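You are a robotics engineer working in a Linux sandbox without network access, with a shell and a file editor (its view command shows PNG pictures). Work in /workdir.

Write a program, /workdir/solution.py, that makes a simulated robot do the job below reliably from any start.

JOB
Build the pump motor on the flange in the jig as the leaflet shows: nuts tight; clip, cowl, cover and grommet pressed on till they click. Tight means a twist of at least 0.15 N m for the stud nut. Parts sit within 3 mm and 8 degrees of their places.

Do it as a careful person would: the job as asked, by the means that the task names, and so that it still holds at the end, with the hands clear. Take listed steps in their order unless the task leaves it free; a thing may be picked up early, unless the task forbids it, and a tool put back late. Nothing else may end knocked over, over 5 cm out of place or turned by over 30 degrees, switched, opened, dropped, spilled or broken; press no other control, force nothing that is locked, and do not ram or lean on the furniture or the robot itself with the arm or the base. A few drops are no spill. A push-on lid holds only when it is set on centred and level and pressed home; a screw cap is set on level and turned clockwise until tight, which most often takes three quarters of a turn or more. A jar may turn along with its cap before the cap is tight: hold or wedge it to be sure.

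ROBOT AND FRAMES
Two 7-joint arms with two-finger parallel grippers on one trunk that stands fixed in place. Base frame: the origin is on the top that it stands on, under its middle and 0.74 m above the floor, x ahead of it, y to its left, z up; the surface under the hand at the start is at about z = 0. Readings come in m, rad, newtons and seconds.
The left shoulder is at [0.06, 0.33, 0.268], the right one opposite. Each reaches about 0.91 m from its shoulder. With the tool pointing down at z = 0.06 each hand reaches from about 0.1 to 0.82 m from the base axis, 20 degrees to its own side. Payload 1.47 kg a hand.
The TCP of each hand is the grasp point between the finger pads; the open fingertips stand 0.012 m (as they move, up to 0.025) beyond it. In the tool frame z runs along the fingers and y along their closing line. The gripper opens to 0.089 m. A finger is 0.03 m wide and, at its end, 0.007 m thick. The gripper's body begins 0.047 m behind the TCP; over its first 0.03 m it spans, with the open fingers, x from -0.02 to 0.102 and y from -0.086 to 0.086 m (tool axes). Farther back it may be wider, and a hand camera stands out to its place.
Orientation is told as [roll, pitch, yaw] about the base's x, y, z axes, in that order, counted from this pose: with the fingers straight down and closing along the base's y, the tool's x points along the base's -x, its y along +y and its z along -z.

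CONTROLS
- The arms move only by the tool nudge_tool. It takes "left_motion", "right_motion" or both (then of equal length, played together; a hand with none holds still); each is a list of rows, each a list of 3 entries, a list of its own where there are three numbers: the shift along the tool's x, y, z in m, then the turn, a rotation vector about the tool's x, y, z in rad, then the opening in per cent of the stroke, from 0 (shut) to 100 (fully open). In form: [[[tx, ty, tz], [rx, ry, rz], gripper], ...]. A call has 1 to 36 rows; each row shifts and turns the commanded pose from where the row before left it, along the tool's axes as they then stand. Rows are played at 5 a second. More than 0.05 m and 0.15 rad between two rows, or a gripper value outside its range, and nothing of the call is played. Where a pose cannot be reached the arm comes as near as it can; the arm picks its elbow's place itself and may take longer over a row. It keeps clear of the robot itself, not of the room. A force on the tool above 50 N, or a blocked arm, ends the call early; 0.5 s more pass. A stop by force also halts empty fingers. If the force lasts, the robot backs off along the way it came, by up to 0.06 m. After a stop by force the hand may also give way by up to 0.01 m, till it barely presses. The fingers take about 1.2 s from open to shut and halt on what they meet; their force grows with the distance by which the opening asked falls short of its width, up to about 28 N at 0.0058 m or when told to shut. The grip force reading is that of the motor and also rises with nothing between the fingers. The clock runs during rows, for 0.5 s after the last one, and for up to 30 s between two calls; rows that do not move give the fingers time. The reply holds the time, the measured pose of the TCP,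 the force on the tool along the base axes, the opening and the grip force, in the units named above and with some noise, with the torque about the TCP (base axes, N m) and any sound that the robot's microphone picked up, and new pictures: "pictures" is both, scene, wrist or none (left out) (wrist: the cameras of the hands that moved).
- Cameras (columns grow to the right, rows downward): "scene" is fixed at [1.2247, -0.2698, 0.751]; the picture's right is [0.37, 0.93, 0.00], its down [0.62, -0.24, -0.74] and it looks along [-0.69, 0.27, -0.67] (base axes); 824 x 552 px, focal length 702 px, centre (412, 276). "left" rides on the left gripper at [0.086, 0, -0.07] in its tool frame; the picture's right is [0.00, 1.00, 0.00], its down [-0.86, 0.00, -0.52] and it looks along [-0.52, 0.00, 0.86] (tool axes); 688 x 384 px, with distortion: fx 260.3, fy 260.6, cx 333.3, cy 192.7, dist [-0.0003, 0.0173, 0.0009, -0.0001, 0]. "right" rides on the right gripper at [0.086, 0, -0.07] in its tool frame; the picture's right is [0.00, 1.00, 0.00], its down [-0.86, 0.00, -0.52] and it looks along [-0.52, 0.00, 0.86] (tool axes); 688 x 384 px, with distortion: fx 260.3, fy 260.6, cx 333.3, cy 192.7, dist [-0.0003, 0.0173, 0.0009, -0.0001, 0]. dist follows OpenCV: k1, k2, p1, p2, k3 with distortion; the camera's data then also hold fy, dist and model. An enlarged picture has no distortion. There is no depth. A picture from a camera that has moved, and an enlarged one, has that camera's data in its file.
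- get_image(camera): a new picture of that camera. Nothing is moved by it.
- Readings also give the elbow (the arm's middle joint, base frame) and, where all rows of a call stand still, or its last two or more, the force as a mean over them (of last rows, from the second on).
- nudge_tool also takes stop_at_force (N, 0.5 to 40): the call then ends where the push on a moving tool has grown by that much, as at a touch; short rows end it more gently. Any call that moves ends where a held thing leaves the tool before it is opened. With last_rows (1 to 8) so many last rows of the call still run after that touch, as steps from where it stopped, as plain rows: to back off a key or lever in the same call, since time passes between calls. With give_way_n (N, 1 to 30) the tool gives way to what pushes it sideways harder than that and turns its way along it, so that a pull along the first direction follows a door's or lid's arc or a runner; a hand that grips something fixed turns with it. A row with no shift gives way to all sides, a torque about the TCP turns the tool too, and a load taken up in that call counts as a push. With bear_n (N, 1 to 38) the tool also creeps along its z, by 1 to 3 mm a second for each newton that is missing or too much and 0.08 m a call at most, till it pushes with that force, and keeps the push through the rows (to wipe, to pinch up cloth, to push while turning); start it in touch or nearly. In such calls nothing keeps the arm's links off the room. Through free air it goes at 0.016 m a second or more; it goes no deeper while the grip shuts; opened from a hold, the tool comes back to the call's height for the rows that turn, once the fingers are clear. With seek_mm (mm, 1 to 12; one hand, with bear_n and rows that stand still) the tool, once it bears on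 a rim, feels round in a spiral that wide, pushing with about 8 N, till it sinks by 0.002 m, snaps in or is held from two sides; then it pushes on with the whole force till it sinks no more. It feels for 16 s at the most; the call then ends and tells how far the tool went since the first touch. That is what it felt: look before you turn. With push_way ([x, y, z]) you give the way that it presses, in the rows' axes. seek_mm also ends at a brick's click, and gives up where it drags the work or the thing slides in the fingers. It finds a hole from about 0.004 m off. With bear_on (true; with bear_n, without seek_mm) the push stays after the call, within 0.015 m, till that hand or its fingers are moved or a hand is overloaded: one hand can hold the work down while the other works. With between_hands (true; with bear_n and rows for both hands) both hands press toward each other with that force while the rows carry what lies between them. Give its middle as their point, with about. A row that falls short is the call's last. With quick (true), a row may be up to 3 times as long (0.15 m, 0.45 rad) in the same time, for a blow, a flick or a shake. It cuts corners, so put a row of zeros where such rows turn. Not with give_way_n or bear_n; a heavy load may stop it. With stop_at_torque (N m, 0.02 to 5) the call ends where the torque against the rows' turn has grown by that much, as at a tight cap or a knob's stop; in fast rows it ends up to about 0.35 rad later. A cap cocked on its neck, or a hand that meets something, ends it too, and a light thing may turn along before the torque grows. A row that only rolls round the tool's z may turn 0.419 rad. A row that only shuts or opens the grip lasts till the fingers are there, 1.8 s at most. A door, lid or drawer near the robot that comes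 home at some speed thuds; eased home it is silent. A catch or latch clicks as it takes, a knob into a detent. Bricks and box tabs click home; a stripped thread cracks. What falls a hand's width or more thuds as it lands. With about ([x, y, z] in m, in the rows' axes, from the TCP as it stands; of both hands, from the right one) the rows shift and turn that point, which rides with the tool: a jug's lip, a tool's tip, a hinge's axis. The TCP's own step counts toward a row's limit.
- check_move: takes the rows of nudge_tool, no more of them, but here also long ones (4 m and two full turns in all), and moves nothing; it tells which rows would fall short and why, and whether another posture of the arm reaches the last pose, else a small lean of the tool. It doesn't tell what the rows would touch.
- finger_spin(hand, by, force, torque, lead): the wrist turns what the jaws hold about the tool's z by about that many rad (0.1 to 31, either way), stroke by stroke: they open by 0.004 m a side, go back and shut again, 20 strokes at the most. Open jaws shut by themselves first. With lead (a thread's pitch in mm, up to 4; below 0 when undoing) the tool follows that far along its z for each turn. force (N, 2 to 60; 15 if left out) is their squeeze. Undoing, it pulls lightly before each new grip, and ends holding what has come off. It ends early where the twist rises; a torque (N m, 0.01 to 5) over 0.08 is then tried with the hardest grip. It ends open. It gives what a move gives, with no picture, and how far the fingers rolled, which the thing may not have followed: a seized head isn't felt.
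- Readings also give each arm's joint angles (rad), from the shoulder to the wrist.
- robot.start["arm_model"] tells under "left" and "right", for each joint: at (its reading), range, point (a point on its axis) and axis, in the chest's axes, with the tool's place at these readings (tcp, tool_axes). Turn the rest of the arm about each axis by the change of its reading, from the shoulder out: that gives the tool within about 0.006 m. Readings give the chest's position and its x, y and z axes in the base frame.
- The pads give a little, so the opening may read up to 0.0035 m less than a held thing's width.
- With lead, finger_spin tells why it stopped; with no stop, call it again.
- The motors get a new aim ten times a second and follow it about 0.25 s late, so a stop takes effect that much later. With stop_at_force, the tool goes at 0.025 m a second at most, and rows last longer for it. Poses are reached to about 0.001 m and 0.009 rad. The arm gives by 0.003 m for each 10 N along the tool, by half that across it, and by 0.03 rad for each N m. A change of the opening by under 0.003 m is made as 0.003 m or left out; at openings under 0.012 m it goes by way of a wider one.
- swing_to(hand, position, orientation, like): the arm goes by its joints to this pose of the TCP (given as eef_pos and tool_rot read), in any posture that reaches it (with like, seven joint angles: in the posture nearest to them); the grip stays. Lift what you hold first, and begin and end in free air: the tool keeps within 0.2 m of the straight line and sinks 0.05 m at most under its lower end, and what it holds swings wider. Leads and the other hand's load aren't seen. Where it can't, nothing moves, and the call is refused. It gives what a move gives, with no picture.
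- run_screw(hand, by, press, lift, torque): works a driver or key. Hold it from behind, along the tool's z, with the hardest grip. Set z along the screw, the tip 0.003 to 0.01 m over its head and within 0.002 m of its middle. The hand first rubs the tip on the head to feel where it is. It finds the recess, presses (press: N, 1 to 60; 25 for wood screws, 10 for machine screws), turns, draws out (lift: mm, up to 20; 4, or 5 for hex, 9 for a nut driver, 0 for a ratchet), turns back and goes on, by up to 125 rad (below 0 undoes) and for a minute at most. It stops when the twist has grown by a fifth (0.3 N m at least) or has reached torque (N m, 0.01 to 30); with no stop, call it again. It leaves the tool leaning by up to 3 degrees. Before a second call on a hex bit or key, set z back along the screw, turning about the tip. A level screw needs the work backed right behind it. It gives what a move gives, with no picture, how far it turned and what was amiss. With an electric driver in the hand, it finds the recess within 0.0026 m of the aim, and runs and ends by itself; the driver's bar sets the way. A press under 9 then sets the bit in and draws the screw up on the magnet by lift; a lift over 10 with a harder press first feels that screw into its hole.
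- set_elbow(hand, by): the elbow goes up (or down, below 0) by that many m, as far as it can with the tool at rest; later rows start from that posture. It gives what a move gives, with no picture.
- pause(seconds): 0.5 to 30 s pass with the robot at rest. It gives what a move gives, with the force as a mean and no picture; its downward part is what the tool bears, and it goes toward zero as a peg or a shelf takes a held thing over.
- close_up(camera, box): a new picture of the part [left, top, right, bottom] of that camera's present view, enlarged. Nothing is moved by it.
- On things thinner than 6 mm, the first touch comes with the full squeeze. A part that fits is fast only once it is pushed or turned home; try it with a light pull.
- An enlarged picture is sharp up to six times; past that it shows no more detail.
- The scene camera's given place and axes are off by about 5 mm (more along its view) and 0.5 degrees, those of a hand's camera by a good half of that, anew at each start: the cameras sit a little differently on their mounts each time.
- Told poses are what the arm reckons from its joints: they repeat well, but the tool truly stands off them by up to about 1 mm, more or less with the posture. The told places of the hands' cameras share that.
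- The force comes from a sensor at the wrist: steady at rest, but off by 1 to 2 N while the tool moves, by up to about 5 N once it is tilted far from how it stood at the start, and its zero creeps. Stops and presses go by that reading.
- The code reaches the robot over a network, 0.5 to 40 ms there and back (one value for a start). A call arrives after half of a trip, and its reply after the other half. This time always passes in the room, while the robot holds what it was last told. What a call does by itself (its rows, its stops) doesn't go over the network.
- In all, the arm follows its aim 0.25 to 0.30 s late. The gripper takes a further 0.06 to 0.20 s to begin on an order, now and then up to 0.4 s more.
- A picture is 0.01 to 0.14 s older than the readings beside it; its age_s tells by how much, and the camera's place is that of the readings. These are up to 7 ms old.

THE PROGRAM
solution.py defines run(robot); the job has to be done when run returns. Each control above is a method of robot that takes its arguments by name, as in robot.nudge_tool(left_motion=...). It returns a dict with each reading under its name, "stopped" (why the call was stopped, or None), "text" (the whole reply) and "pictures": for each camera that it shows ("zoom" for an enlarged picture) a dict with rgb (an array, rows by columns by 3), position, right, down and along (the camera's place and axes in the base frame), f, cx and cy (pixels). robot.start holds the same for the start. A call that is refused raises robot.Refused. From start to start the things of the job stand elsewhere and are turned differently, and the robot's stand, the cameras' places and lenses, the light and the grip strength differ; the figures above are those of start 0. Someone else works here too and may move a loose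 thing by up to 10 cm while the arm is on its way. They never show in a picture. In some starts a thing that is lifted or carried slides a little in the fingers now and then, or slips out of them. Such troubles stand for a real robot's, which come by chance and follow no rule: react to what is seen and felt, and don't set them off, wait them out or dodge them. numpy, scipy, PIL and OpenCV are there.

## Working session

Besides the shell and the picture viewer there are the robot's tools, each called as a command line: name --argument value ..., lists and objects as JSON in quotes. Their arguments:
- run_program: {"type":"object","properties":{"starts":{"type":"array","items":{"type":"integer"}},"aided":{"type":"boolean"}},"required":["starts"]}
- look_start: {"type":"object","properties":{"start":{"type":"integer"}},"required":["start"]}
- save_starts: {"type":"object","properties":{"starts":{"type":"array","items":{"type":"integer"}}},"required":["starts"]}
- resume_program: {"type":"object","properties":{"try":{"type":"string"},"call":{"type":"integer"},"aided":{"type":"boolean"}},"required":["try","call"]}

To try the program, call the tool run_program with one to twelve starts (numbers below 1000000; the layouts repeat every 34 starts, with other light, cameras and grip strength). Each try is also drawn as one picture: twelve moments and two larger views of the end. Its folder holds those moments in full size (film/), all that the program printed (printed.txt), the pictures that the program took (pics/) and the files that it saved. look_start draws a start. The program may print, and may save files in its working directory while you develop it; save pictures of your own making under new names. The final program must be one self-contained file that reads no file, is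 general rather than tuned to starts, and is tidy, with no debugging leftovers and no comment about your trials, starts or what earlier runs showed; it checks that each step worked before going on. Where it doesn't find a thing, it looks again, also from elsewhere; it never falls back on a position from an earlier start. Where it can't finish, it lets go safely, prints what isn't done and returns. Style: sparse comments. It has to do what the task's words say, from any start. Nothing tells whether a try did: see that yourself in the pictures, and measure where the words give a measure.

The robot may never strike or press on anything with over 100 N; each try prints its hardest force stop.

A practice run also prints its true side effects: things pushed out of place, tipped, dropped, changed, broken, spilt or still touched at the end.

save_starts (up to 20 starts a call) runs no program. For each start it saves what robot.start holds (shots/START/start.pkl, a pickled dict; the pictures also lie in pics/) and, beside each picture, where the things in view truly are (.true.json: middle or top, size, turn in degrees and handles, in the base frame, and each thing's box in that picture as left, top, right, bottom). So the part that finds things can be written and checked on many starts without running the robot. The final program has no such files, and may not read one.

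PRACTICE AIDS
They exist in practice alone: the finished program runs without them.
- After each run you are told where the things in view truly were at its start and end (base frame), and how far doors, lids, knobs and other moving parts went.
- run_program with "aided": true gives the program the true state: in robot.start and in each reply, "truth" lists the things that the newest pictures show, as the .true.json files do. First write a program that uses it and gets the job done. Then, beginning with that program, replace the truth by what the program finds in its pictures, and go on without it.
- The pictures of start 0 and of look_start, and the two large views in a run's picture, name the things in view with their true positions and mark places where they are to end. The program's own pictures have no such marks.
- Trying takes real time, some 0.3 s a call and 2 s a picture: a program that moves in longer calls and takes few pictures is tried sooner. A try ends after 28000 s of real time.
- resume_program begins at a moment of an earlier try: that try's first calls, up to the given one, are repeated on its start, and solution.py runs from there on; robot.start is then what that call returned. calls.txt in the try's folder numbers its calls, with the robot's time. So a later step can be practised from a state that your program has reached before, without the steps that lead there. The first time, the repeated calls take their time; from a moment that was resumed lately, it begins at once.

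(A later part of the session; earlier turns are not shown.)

View /workdir/pics/m0.png

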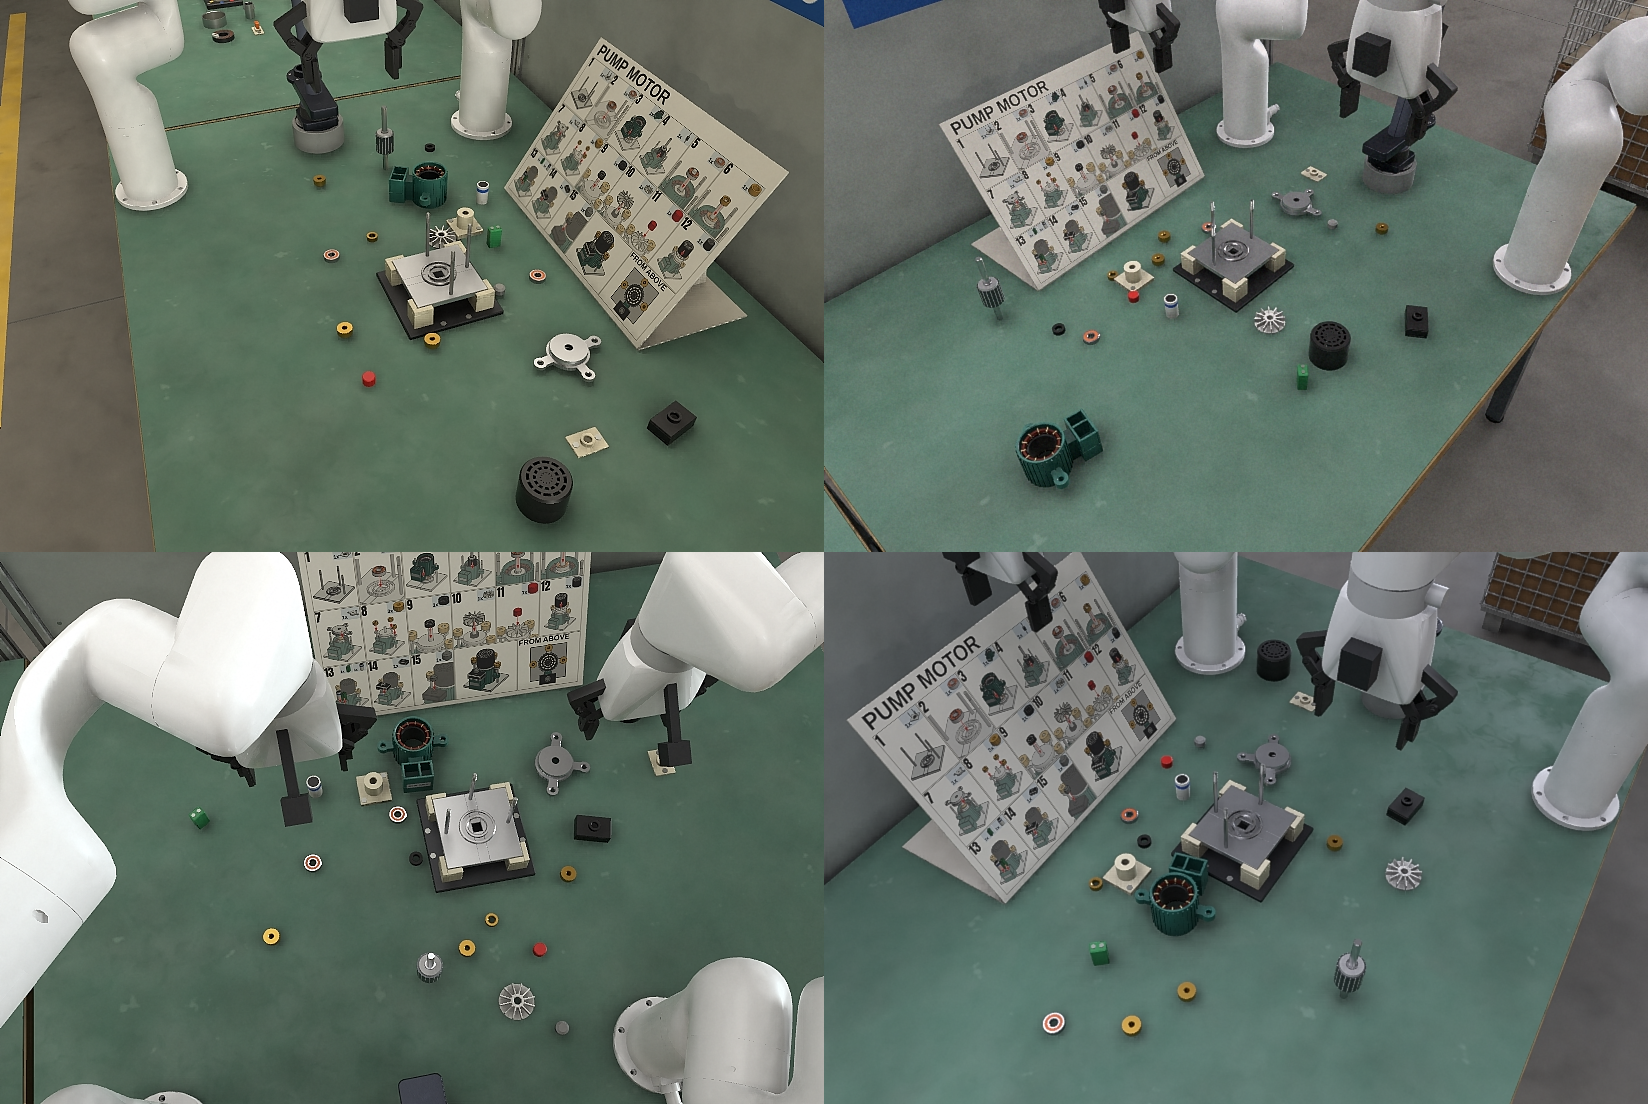

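View /workdir/pics/m1.png

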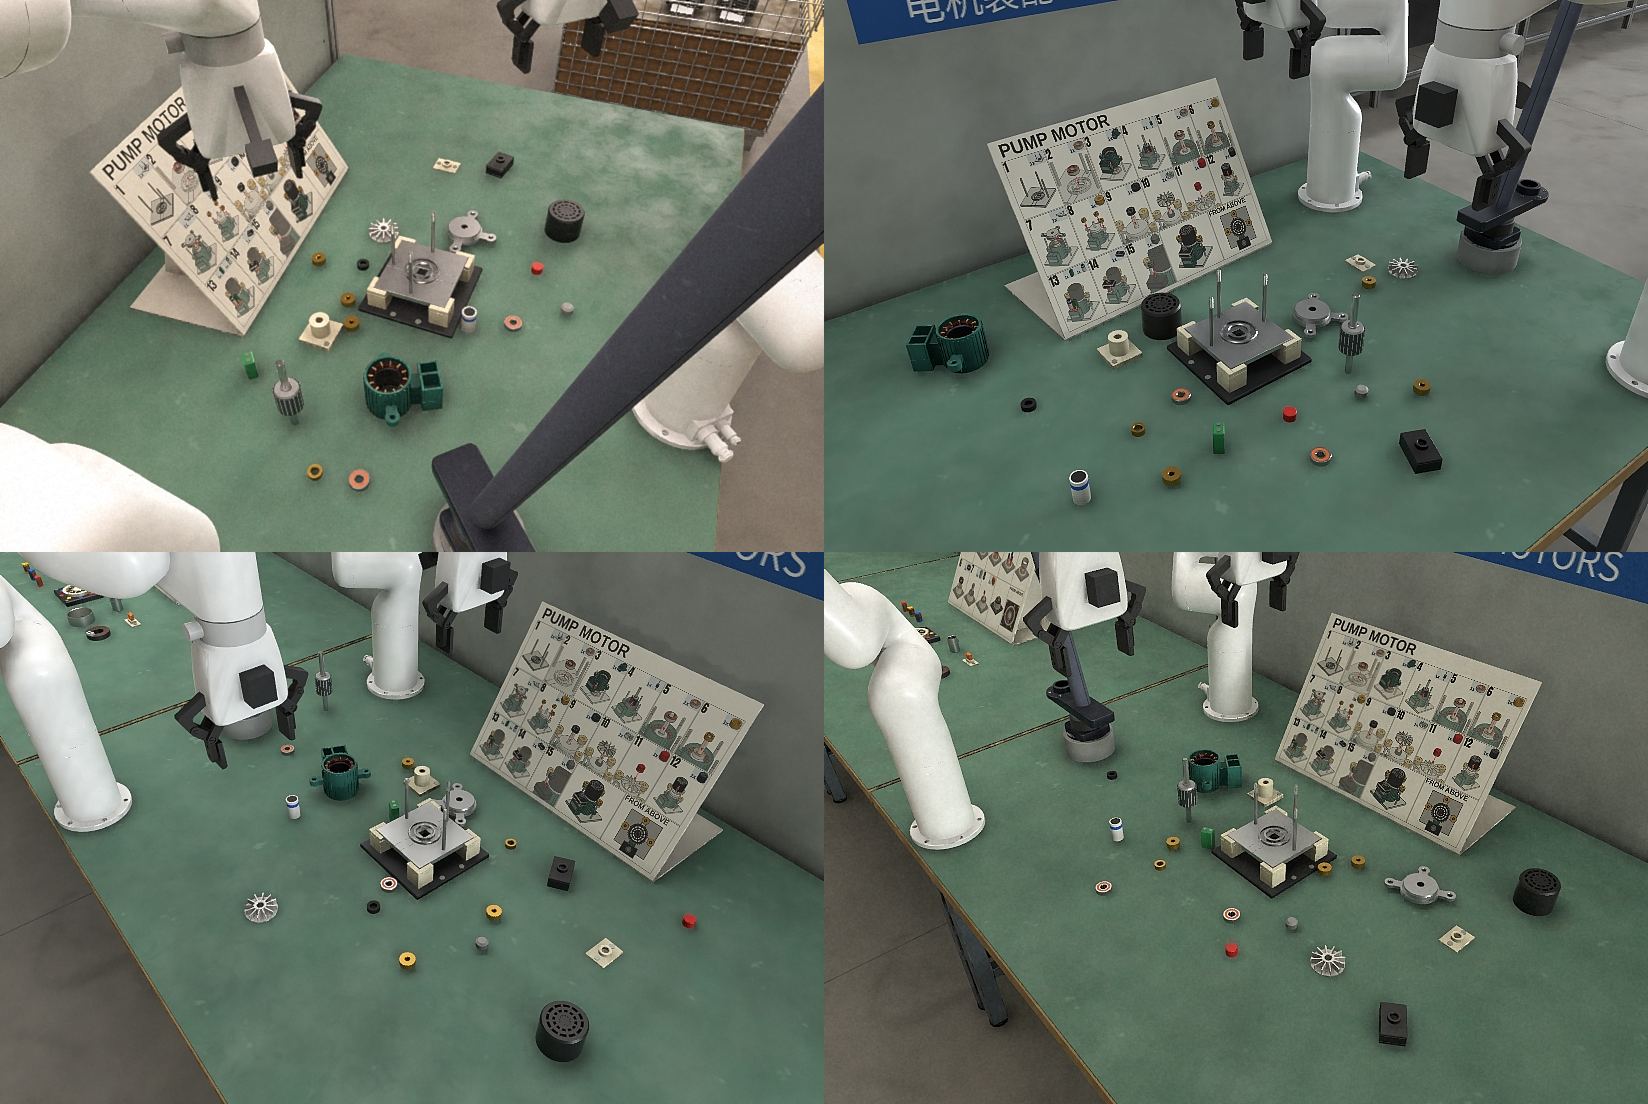

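View /workdir/pics/m2.png

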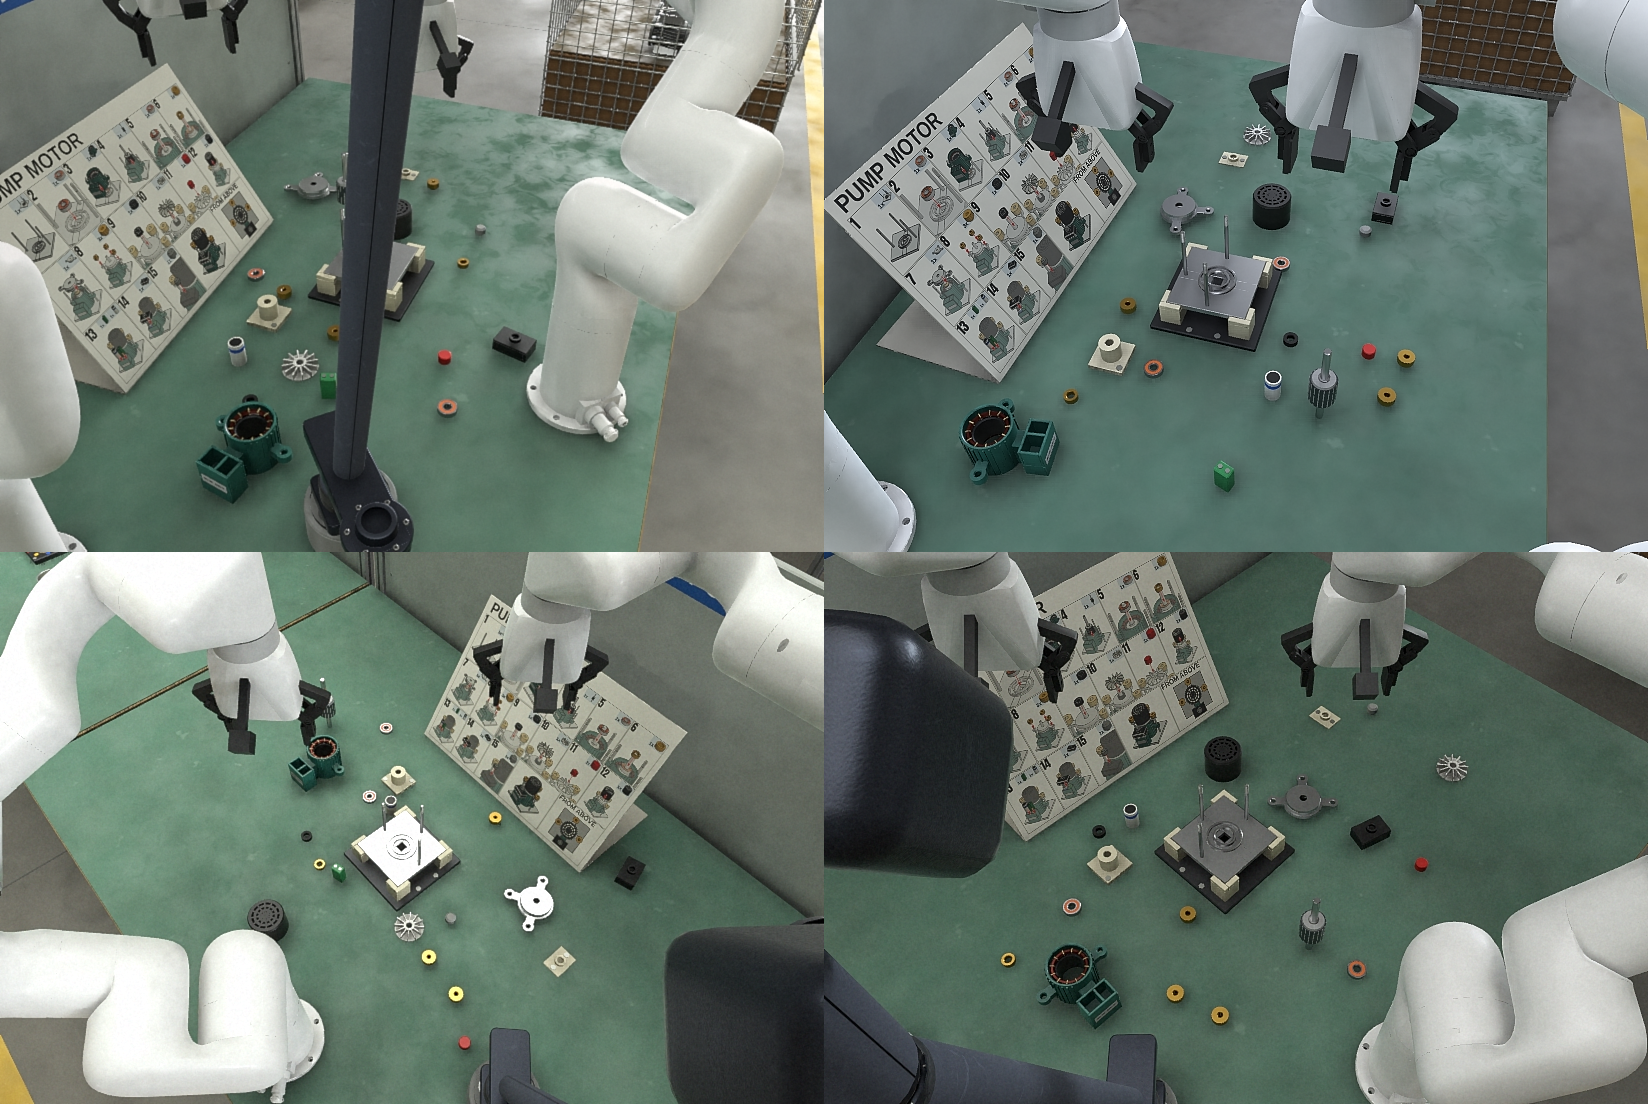

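```bash
cd /workdir; python3 - <<'EOF'
import pickle, json, numpy as np, glob
np.set_printoptions(precision=3,suppress=True,linewidth=200)
names={}
for i in range(20):
    s=pickle.load(open(f'shots/{i}/start.pkl','rb'))
    p=s['pictures']['scene']
    th={}
    for c in ['scene','left','right']:
        for t in json.load(open(f'shots/{i}/pics/000_{c}.true.json'))['things']:
            th[(t['name'],tuple(t['centre']))]=t
    print(i,'cam',p['position'],p['along'],p['f'],'L',np.round(s['left_eef_pos'],2),s['left_tool_rot'],'R',np.round(s['right_eef_pos'],2),len(th), s['chest position'], np.round(s['arm_model']['left']['point'][0],2))
    for t in th.values(): names.setdefault(t['name'],[]).append(t)
for n,l in names.items():
    c=np.array([t['centre'] for t in l]); print(n,len(l),set(tuple(t['size']) for t in l),c.min(0),c.max(0),set(t['tilt'] for t in l), set(k for t in l for k in t))
EOF
```

```text
0 cam [ 1.225 -0.27   0.751] [-0.692  0.272 -0.668] 702.5 L [0.28 0.66 0.35] [0.002, -0.002, -0.003] R [ 0.46 -0.05  0.36] 16 [-0.0001, -0.0, 0.2679] [0.06 0.33 0.  ]
1 cam [1.024 0.537 0.805] [-0.535 -0.487 -0.69 ] 678.2 L [0.36 0.16 0.36] [0.0, -0.002, -0.002] R [ 0.39 -0.24  0.33] 16 [-0.0, -0.0, 0.2681] [0.06 0.33 0.  ]
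2 cam [0.009 0.026 1.055] [ 0.382 -0.073 -0.921] 758.3 L [0.38 0.07 0.36] [0.0, 0.0, 0.0] R [ 0.41 -0.31  0.28] 16 [-0.0001, 0.0001, 0.2681] [0.06 0.33 0.  ]
3 cam [0.946 0.275 0.827] [-0.53  -0.337 -0.778] 725.1 L [0.38 0.09 0.3 ] [0.0, 0.0, 0.0] R [ 0.46 -0.34  0.32] 16 [-0.0, 0.0001, 0.2681] [0.06 0.33 0.  ]
4 cam [-0.234  0.171  0.739] [ 0.638 -0.278 -0.718] 647.4 L [0.38 0.11 0.3 ] [0.0, -0.002, 0.0] R [ 0.37 -0.27  0.37] 16 [-0.0, 0.0001, 0.2679] [0.06 0.33 0.  ]
5 cam [1.021 0.618 0.699] [-0.507 -0.66  -0.554] 758.3 L [0.36 0.15 0.32] [0.0, 0.0, -0.002] R [ 0.36 -0.15  0.38] 16 [-0.0001, 0.0002, 0.268] [0.06 0.33 0.  ]
6 cam [ 1.119 -0.469  0.801] [-0.575  0.461 -0.676] 691.2 L [0.42 0.2  0.31] [0.002, -0.002, 0.0] R [ 0.43 -0.17  0.28] 16 [-0.0, -0.0001, 0.268] [0.06 0.33 0.  ]
7 cam [ 1.151 -0.586  0.77 ] [-0.6    0.513 -0.613] 702.7 L [0.37 0.12 0.37] [0.0, 0.0, 0.0] R [ 0.36 -0.16  0.38] 16 [0.0001, -0.0, 0.2681] [0.06 0.33 0.  ]
8 cam [-0.454  0.129  0.727] [ 0.721 -0.314 -0.617] 743.9 L [0.46 0.02 0.38] [0.002, 0.002, 0.0] R [ 0.55 -0.33  0.22] 16 [-0.0002, 0.0, 0.268] [0.06 0.33 0.  ]
9 cam [-0.145 -0.173  0.775] [ 0.665  0.193 -0.722] 732.7 L [0.44 0.16 0.29] [0.0, -0.004, 0.0] R [ 0.37 -0.12  0.37] 16 [0.0001, 0.0, 0.268] [0.06 0.33 0.  ]
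10 cam [-0.159  0.12   0.966] [ 0.535  0.043 -0.844] 616.3 L [0.38 0.35 0.34] [0.0, 0.0, 0.002] R [ 0.46 -0.    0.35] 16 [-0.0001, 0.0001, 0.268] [0.06 0.33 0.  ]
11 cam [-0.231 -0.113  0.954] [ 0.574 -0.011 -0.819] 758.3 L [0.37 0.13 0.36] [0.0, 0.0, 0.0] R [ 0.46 -0.26  0.28] 16 [0.0001, -0.0001, 0.2682] [0.06 0.33 0.  ]
12 cam [-0.321  0.375  0.801] [ 0.668 -0.415 -0.618] 758.3 L [0.42 0.2  0.3 ] [-0.002, 0.0, 0.0] R [ 0.36 -0.16  0.32] 16 [0.0, -0.0, 0.2681] [0.06 0.33 0.  ]
13 cam [1.127 0.317 0.942] [-0.55  -0.326 -0.769] 711.1 L [0.44 0.14 0.28] [0.0, 0.0, 0.0] R [ 0.36 -0.16  0.34] 16 [0.0001, -0.0001, 0.2679] [0.06 0.33 0.  ]
14 cam [ 0.468 -0.816  0.822] [-0.08   0.658 -0.748] 706.9 L [0.39 0.04 0.33] [0.002, 0.0, 0.0] R [ 0.38 -0.27  0.35] 16 [-0.0, 0.0001, 0.2679] [0.06 0.33 0.  ]
15 cam [ 0.515 -1.192  1.085] [-0.112  0.713 -0.692] 758.3 L [ 0.46 -0.01  0.29] [0.0, 0.0, 0.0] R [ 0.38 -0.38  0.31] 16 [-0.0, -0.0001, 0.2679] [0.06 0.33 0.  ]
16 cam [1.02  0.467 0.919] [-0.469 -0.451 -0.759] 732.0 L [0.35 0.18 0.34] [0.0, -0.002, 0.0] R [ 0.37 -0.12  0.36] 16 [-0.0, -0.0002, 0.268] [0.06 0.33 0.  ]
17 cam [-0.378  0.098  0.677] [ 0.741 -0.209 -0.638] 667.1 L [0.46 0.01 0.3 ] [0.0, 0.0, 0.002] R [ 0.45 -0.46  0.28] 16 [-0.0001, -0.0001, 0.2679] [0.06 0.33 0.  ]
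18 cam [ 1.019 -0.258  0.943] [-0.505  0.256 -0.825] 659.0 L [0.37 0.12 0.38] [0.0, 0.0, 0.0] R [ 0.36 -0.14  0.37] 16 [0.0, 0.0, 0.2682] [0.06 0.33 0.  ]
19 cam [ 1.054 -0.381  0.846] [-0.613  0.326 -0.72 ] 722.9 L [0.37 0.12 0.33] [0.0, 0.0, 0.0] R [ 0.39 -0.25  0.29] 16 [0.0001, 0.0001, 0.2681] [0.06 0.33 0.  ]
motor bearing 40 {(0.026, 0.026, 0.008)} [ 0.085 -0.325  0.004] [0.844 0.298 0.004] {0} {'tilt', 'box', 'yaw', 'size', 'name', 'centre', 'foot_top_z'}
motor stator 20 {(0.11, 0.098, 0.06)} [ 0.125 -0.289  0.03 ] [0.837 0.357 0.03 ] {0} {'tilt', 'box', 'yaw', 'size', 'name', 'centre', 'foot_top_z'}
motor rotor 20 {(0.034, 0.034, 0.132)} [ 0.05  -0.249  0.066] [0.809 0.352 0.066] {0} {'tilt', 'box', 'yaw', 'size', 'name', 'centre', 'foot_top_z'}
bearing spacer 20 {(0.018, 0.018, 0.008)} [ 0.162 -0.323  0.004] [0.816 0.321 0.004] {0} {'tilt', 'box', 'yaw', 'size', 'name', 'centre', 'foot_top_z'}
rear shield 20 {(0.11, 0.085, 0.02)} [ 0.182 -0.309  0.01 ] [0.735 0.259 0.011] {0, 2} {'tilt', 'box', 'yaw', 'size', 'name', 'centre', 'foot_top_z'}
dust seal 20 {(0.02, 0.02, 0.008)} [ 0.11  -0.362  0.004] [0.785 0.355 0.004] {0} {'tilt', 'box', 'yaw', 'size', 'name', 'centre', 'foot_top_z'}
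motor fan 20 {(0.049, 0.049, 0.012)} [ 0.144 -0.475  0.006] [0.891 0.183 0.006] {0} {'tilt', 'box', 'yaw', 'size', 'name', 'centre', 'foot_top_z'}
motor capacitor 20 {(0.02, 0.02, 0.038)} [ 0.077 -0.195  0.019] [0.915 0.215 0.019] {0} {'tilt', 'box', 'yaw', 'size', 'name', 'centre', 'foot_top_z'}
connector block 20 {(0.014, 0.02, 0.036)} [ 0.19  -0.27   0.018] [0.884 0.283 0.018] {0} {'tilt', 'box', 'yaw', 'size', 'name', 'centre', 'foot_top_z'}
stud nut 60 {(0.022, 0.022, 0.014)} [ 0.088 -0.378  0.007] [0.755 0.169 0.007] {0} {'tilt', 'box', 'yaw', 'size', 'name', 'centre', 'foot_top_z'}
fan clip 20 {(0.018, 0.018, 0.012)} [ 0.029 -0.396  0.006] [0.856 0.259 0.006] {0} {'tilt', 'box', 'yaw', 'size', 'name', 'centre', 'foot_top_z'}
motor cowl 20 {(0.06, 0.06, 0.046)} [ 0.041 -0.539  0.023] [0.868 0.386 0.023] {0} {'tilt', 'box', 'yaw', 'size', 'name', 'centre', 'foot_top_z'}
box cover 20 {(0.051, 0.033, 0.025)} [ 0.169 -0.433  0.013] [0.852 0.253 0.013] {0} {'tilt', 'box', 'yaw', 'size', 'name', 'centre', 'foot_top_z'}
```

```bash
cd /workdir; cat > solution.py <<'EOF'
import numpy as np, cv2, pickle
def run(robot):
    w,h=137,92
    for y in range(70,340,85):
        for x in range(155,450,130):
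            r = robot.close_up(camera='scene', box=[x,y,x+w,y+h])
EOF
```

```text
(no output)
```

run_program --starts '[5]' --aided true

```text
start 5: the program ran to its end; ended at 0 s after 12 calls; force stops 0; side effects: none; picture: runs/004_start5/film.png
truly, at the start (base frame, m): motor bearing middle [0.54, 0.167, 0.004], turned 164.0 degrees; motor stator middle [0.831, -0.289, 0.03], turned 56.0 degrees; motor rotor middle [0.4, 0.071, 0.066], turned 9.0 degrees; motor bearing middle [0.616, -0.025, 0.004], turned 148.0 degrees; bearing spacer middle [0.693, -0.007, 0.004], turned 40.0 degrees; rear shield middle [0.349, -0.043, 0.01], turned 44.0 degrees; dust seal middle [0.785, -0.133, 0.004], turned 152.0 degrees; motor fan middle [0.144, -0.061, 0.006], turned -4.0 degrees; motor capacitor middle [0.8, 0.046, 0.019], turned 17.0 degrees; connector block middle [0.628, 0.078, 0.018], turned 144.0 degrees; stud nut middle [0.225, -0.062, 0.007], turned -8.0 degrees; stud nut middle [0.35, 0.161, 0.007], turned -3.0 degrees; stud nut middle [0.704, 0.087, 0.007], turned -15.0 degrees; fan clip middle [0.523, 0.09, 0.006], turned -6.0 degrees; motor cowl middle [0.552, -0.172, 0.023], turned -58.0 degrees; box cover middle [0.44, 0.237, 0.013], turned 65.0 degrees
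truly, at the end (base frame, m): motor bearing middle [0.54, 0.167, 0.004], turned 164.0 degrees; motor stator middle [0.831, -0.289, 0.03], turned 56.0 degrees; motor rotor middle [0.4, 0.071, 0.066], turned 9.0 degrees; motor bearing middle [0.616, -0.025, 0.004], turned 148.0 degrees; bearing spacer middle [0.693, -0.007, 0.004], turned 40.0 degrees; rear shield middle [0.349, -0.043, 0.01], turned 44.0 degrees; dust seal middle [0.785, -0.133, 0.004], turned 152.0 degrees; motor fan middle [0.144, -0.061, 0.006], turned -4.0 degrees; motor capacitor middle [0.8, 0.046, 0.019], turned 17.0 degrees; connector block middle [0.628, 0.078, 0.018], turned 144.0 degrees; stud nut middle [0.225, -0.062, 0.007], turned -8.0 degrees; stud nut middle [0.35, 0.161, 0.007], turned -3.0 degrees; stud nut middle [0.704, 0.087, 0.007], turned -15.0 degrees; fan clip middle [0.523, 0.09, 0.006], turned -6.0 degrees; motor cowl middle [0.552, -0.172, 0.023], turned -58.0 degrees; box cover middle [0.44, 0.237, 0.013], turned 65.0 degrees
```

```bash
cd /workdir; cat > /tmp/st.py <<'EOF'
import cv2, json, numpy as np, glob
d='runs/004_start5/pics/'
s=json.load(open(d+'000_scene.json'))
K=6
big=np.zeros((552*K,824*K,3),np.uint8)
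for f in sorted(glob.glob(d+'*_zoom.json')):
    z=json.load(open(f)); im=cv2.imread(f[:-4]+'png')
    k=s['f']*K/z['f']
    M=np.array([[k,0,s['cx']*K-k*z['cx']],[0,k,s['cy']*K-k*z['cy']]])
    w=cv2.warpAffine(im,M,big.shape[1::-1],flags=cv2.INTER_CUBIC)
    m=cv2.warpAffine(np.ones(im.shape[:2],np.uint8),M,big.shape[1::-1],flags=cv2.INTER_NEAREST)
    m=cv2.erode(m,np.ones((7,7)))
    big[m>0]=w[m>0]
src=np.float32([[164,143],[391,79],[448,243],[238,339]])*K
H=cv2.getPerspectiveTransform(src,np.float32([[0,0],[2000,0],[2000,1400],[0,1400]]))
o=cv2.warpPerspective(big,H,(2000,1400),flags=cv2.INTER_CUBIC)
o=np.clip(o*1.5,0,255).astype(np.uint8)
cv2.imwrite('pics/leaflet.png',o)
EOF
python3 /tmp/st.py
```

```text
(no output)
```

View /workdir/pics/leaflet.png

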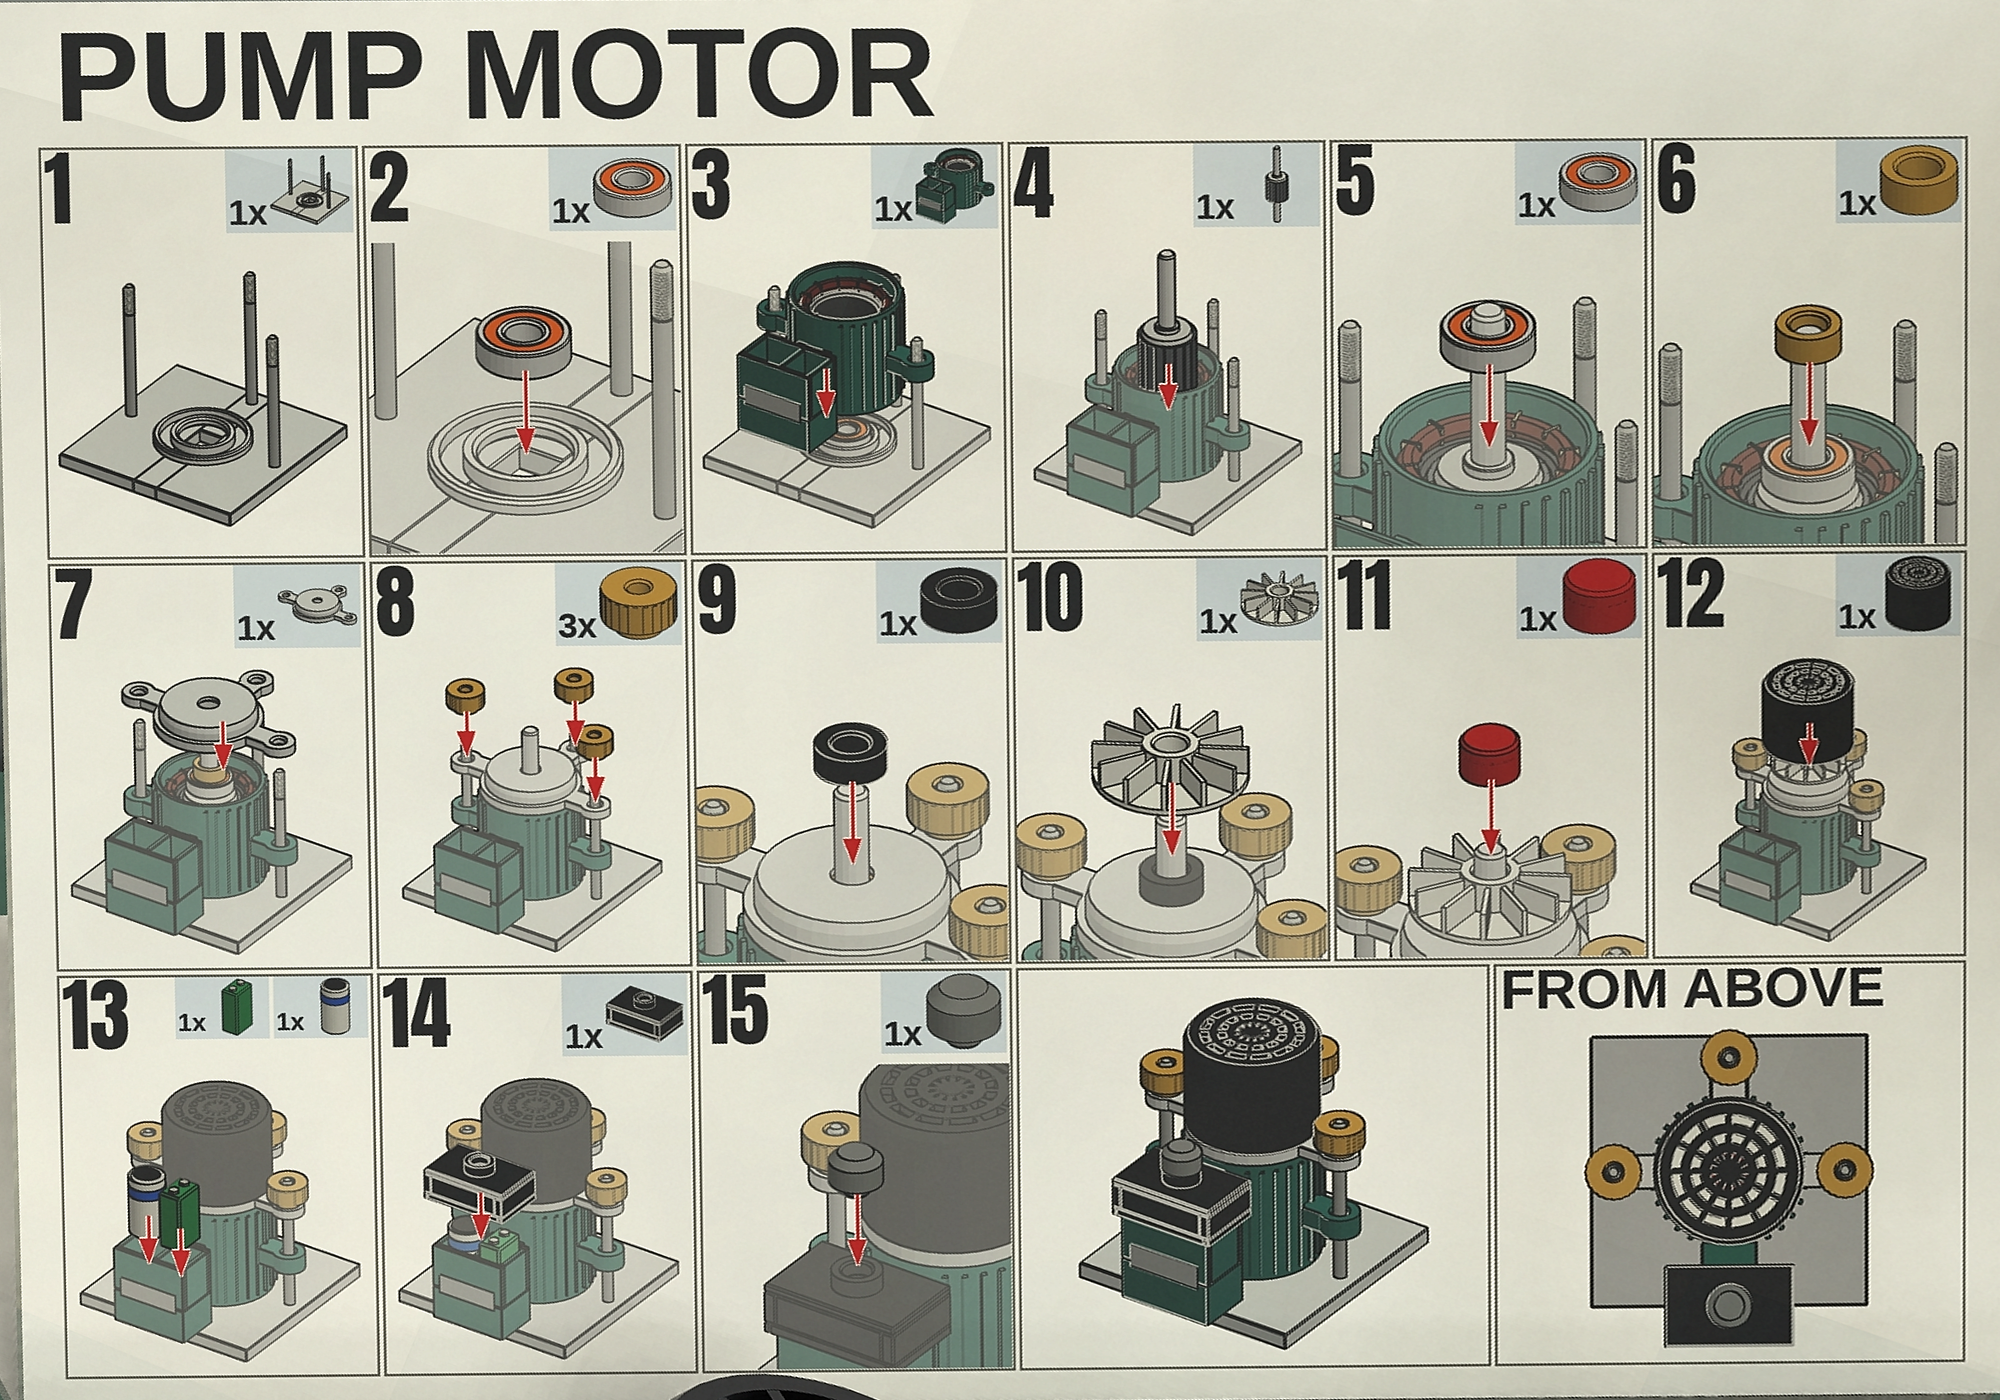

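```bash
cd /workdir; mkdir -p dev; cat > dev/common.py <<'EOF'
import pickle, json, numpy as np, glob, cv2
np.set_printoptions(precision=4,suppress=True,linewidth=200)
def start(i): return pickle.load(open(f'/workdir/shots/{i}/start.pkl','rb'))
def truth(i):
    th={}
    for c in ['scene','left','right']:
        for t in json.load(open(f'/workdir/shots/{i}/pics/000_{c}.true.json'))['things']:
            th[(t['name'],tuple(t['centre']))]=t
    return list(th.values())
def loadpic(path):
    d=json.load(open(path+'.json'))
    for k in ('position','right','down','along'): d[k]=np.array(d[k])
    d['rgb']=cv2.imread(path+'.png')[:,:,::-1].copy()
    return d
EOF
python3 - <<'EOF'
import sys; sys.path.insert(0,'dev')
from common import *
for i in range(20):
    o=[]
    for t in truth(i):
        c=np.array(t['centre'])
        d=[np.hypot(c[0]-.06,c[1]-s*.33) for s in (1,-1)]
        if min(d)>0.69 or np.hypot(*c[:2])<0.16 or min(d)<0.2: o.append(f"{t['name']}({c[0]:.2f},{c[1]:.2f}) {min(d):.3f}")
    print(i,o)
EOF
```

```text
0 ['dust seal(0.11,0.20) 0.144', 'stud nut(0.15,-0.04) 0.304', 'motor cowl(0.86,0.03) 0.858', 'box cover(0.83,0.23) 0.779']
1 ['motor stator(0.83,0.03) 0.822']
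2 ['motor fan(0.15,-0.15) 0.199']
3 ['motor bearing(0.76,-0.10) 0.734', 'stud nut(0.71,-0.01) 0.723', 'motor cowl(0.04,-0.21) 0.123']
4 []
5 ['motor stator(0.83,-0.29) 0.772', 'bearing spacer(0.69,-0.01) 0.711', 'dust seal(0.79,-0.13) 0.751', 'motor fan(0.14,-0.06) 0.282', 'motor capacitor(0.80,0.05) 0.793']
6 ['motor bearing(0.13,0.02) 0.319', 'motor rotor(0.05,0.16) 0.174', 'fan clip(0.86,0.26) 0.799', 'motor cowl(0.87,-0.03) 0.862']
7 ['dust seal(0.12,-0.02) 0.313', 'motor fan(0.72,-0.05) 0.717', 'motor cowl(0.85,0.27) 0.789', 'box cover(0.85,-0.07) 0.833']
8 ['motor bearing(0.11,-0.17) 0.169', 'motor stator(0.12,0.09) 0.251', 'fan clip(0.19,-0.20) 0.180', 'box cover(0.17,-0.30) 0.113']
9 ['motor stator(0.20,0.21) 0.183', 'motor fan(0.89,0.10) 0.863', 'motor cowl(0.69,0.02) 0.703', 'box cover(0.75,-0.15) 0.714']
10 ['fan clip(0.07,0.06) 0.275', 'motor cowl(0.24,0.39) 0.189']
11 ['motor bearing(0.20,-0.28) 0.143']
12 ['motor bearing(0.75,-0.11) 0.725', 'motor stator(0.84,0.01) 0.838', 'fan clip(0.03,-0.23) 0.101']
13 ['motor rotor(0.81,-0.06) 0.796', 'bearing spacer(0.82,-0.15) 0.777', 'dust seal(0.71,0.07) 0.703', 'connector block(0.88,-0.27) 0.826', 'stud nut(0.76,0.12) 0.725', 'motor cowl(0.20,-0.30) 0.139', 'box cover(0.18,0.18) 0.198']
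14 ['motor rotor(0.08,0.02) 0.308', 'dust seal(0.14,0.02) 0.325', 'motor fan(0.76,-0.10) 0.741', 'stud nut(0.09,-0.17) 0.167']
15 ['motor bearing(0.18,-0.22) 0.164', 'motor bearing(0.13,0.03) 0.308', 'motor capacitor(0.08,0.15) 0.184']
16 ['motor bearing(0.84,-0.04) 0.837', 'motor stator(0.73,-0.15) 0.693', 'dust seal(0.75,0.14) 0.720', 'motor capacitor(0.92,-0.20) 0.866', 'fan clip(0.08,-0.07) 0.258']
17 ['motor bearing(0.09,0.13) 0.199', 'dust seal(0.24,-0.36) 0.179', 'stud nut(0.18,-0.32) 0.123']
18 ['motor fan(0.88,0.09) 0.851', 'motor cowl(0.70,0.03) 0.705']
19 ['motor stator(0.13,0.15) 0.192', 'motor cowl(0.74,0.01) 0.756']
```

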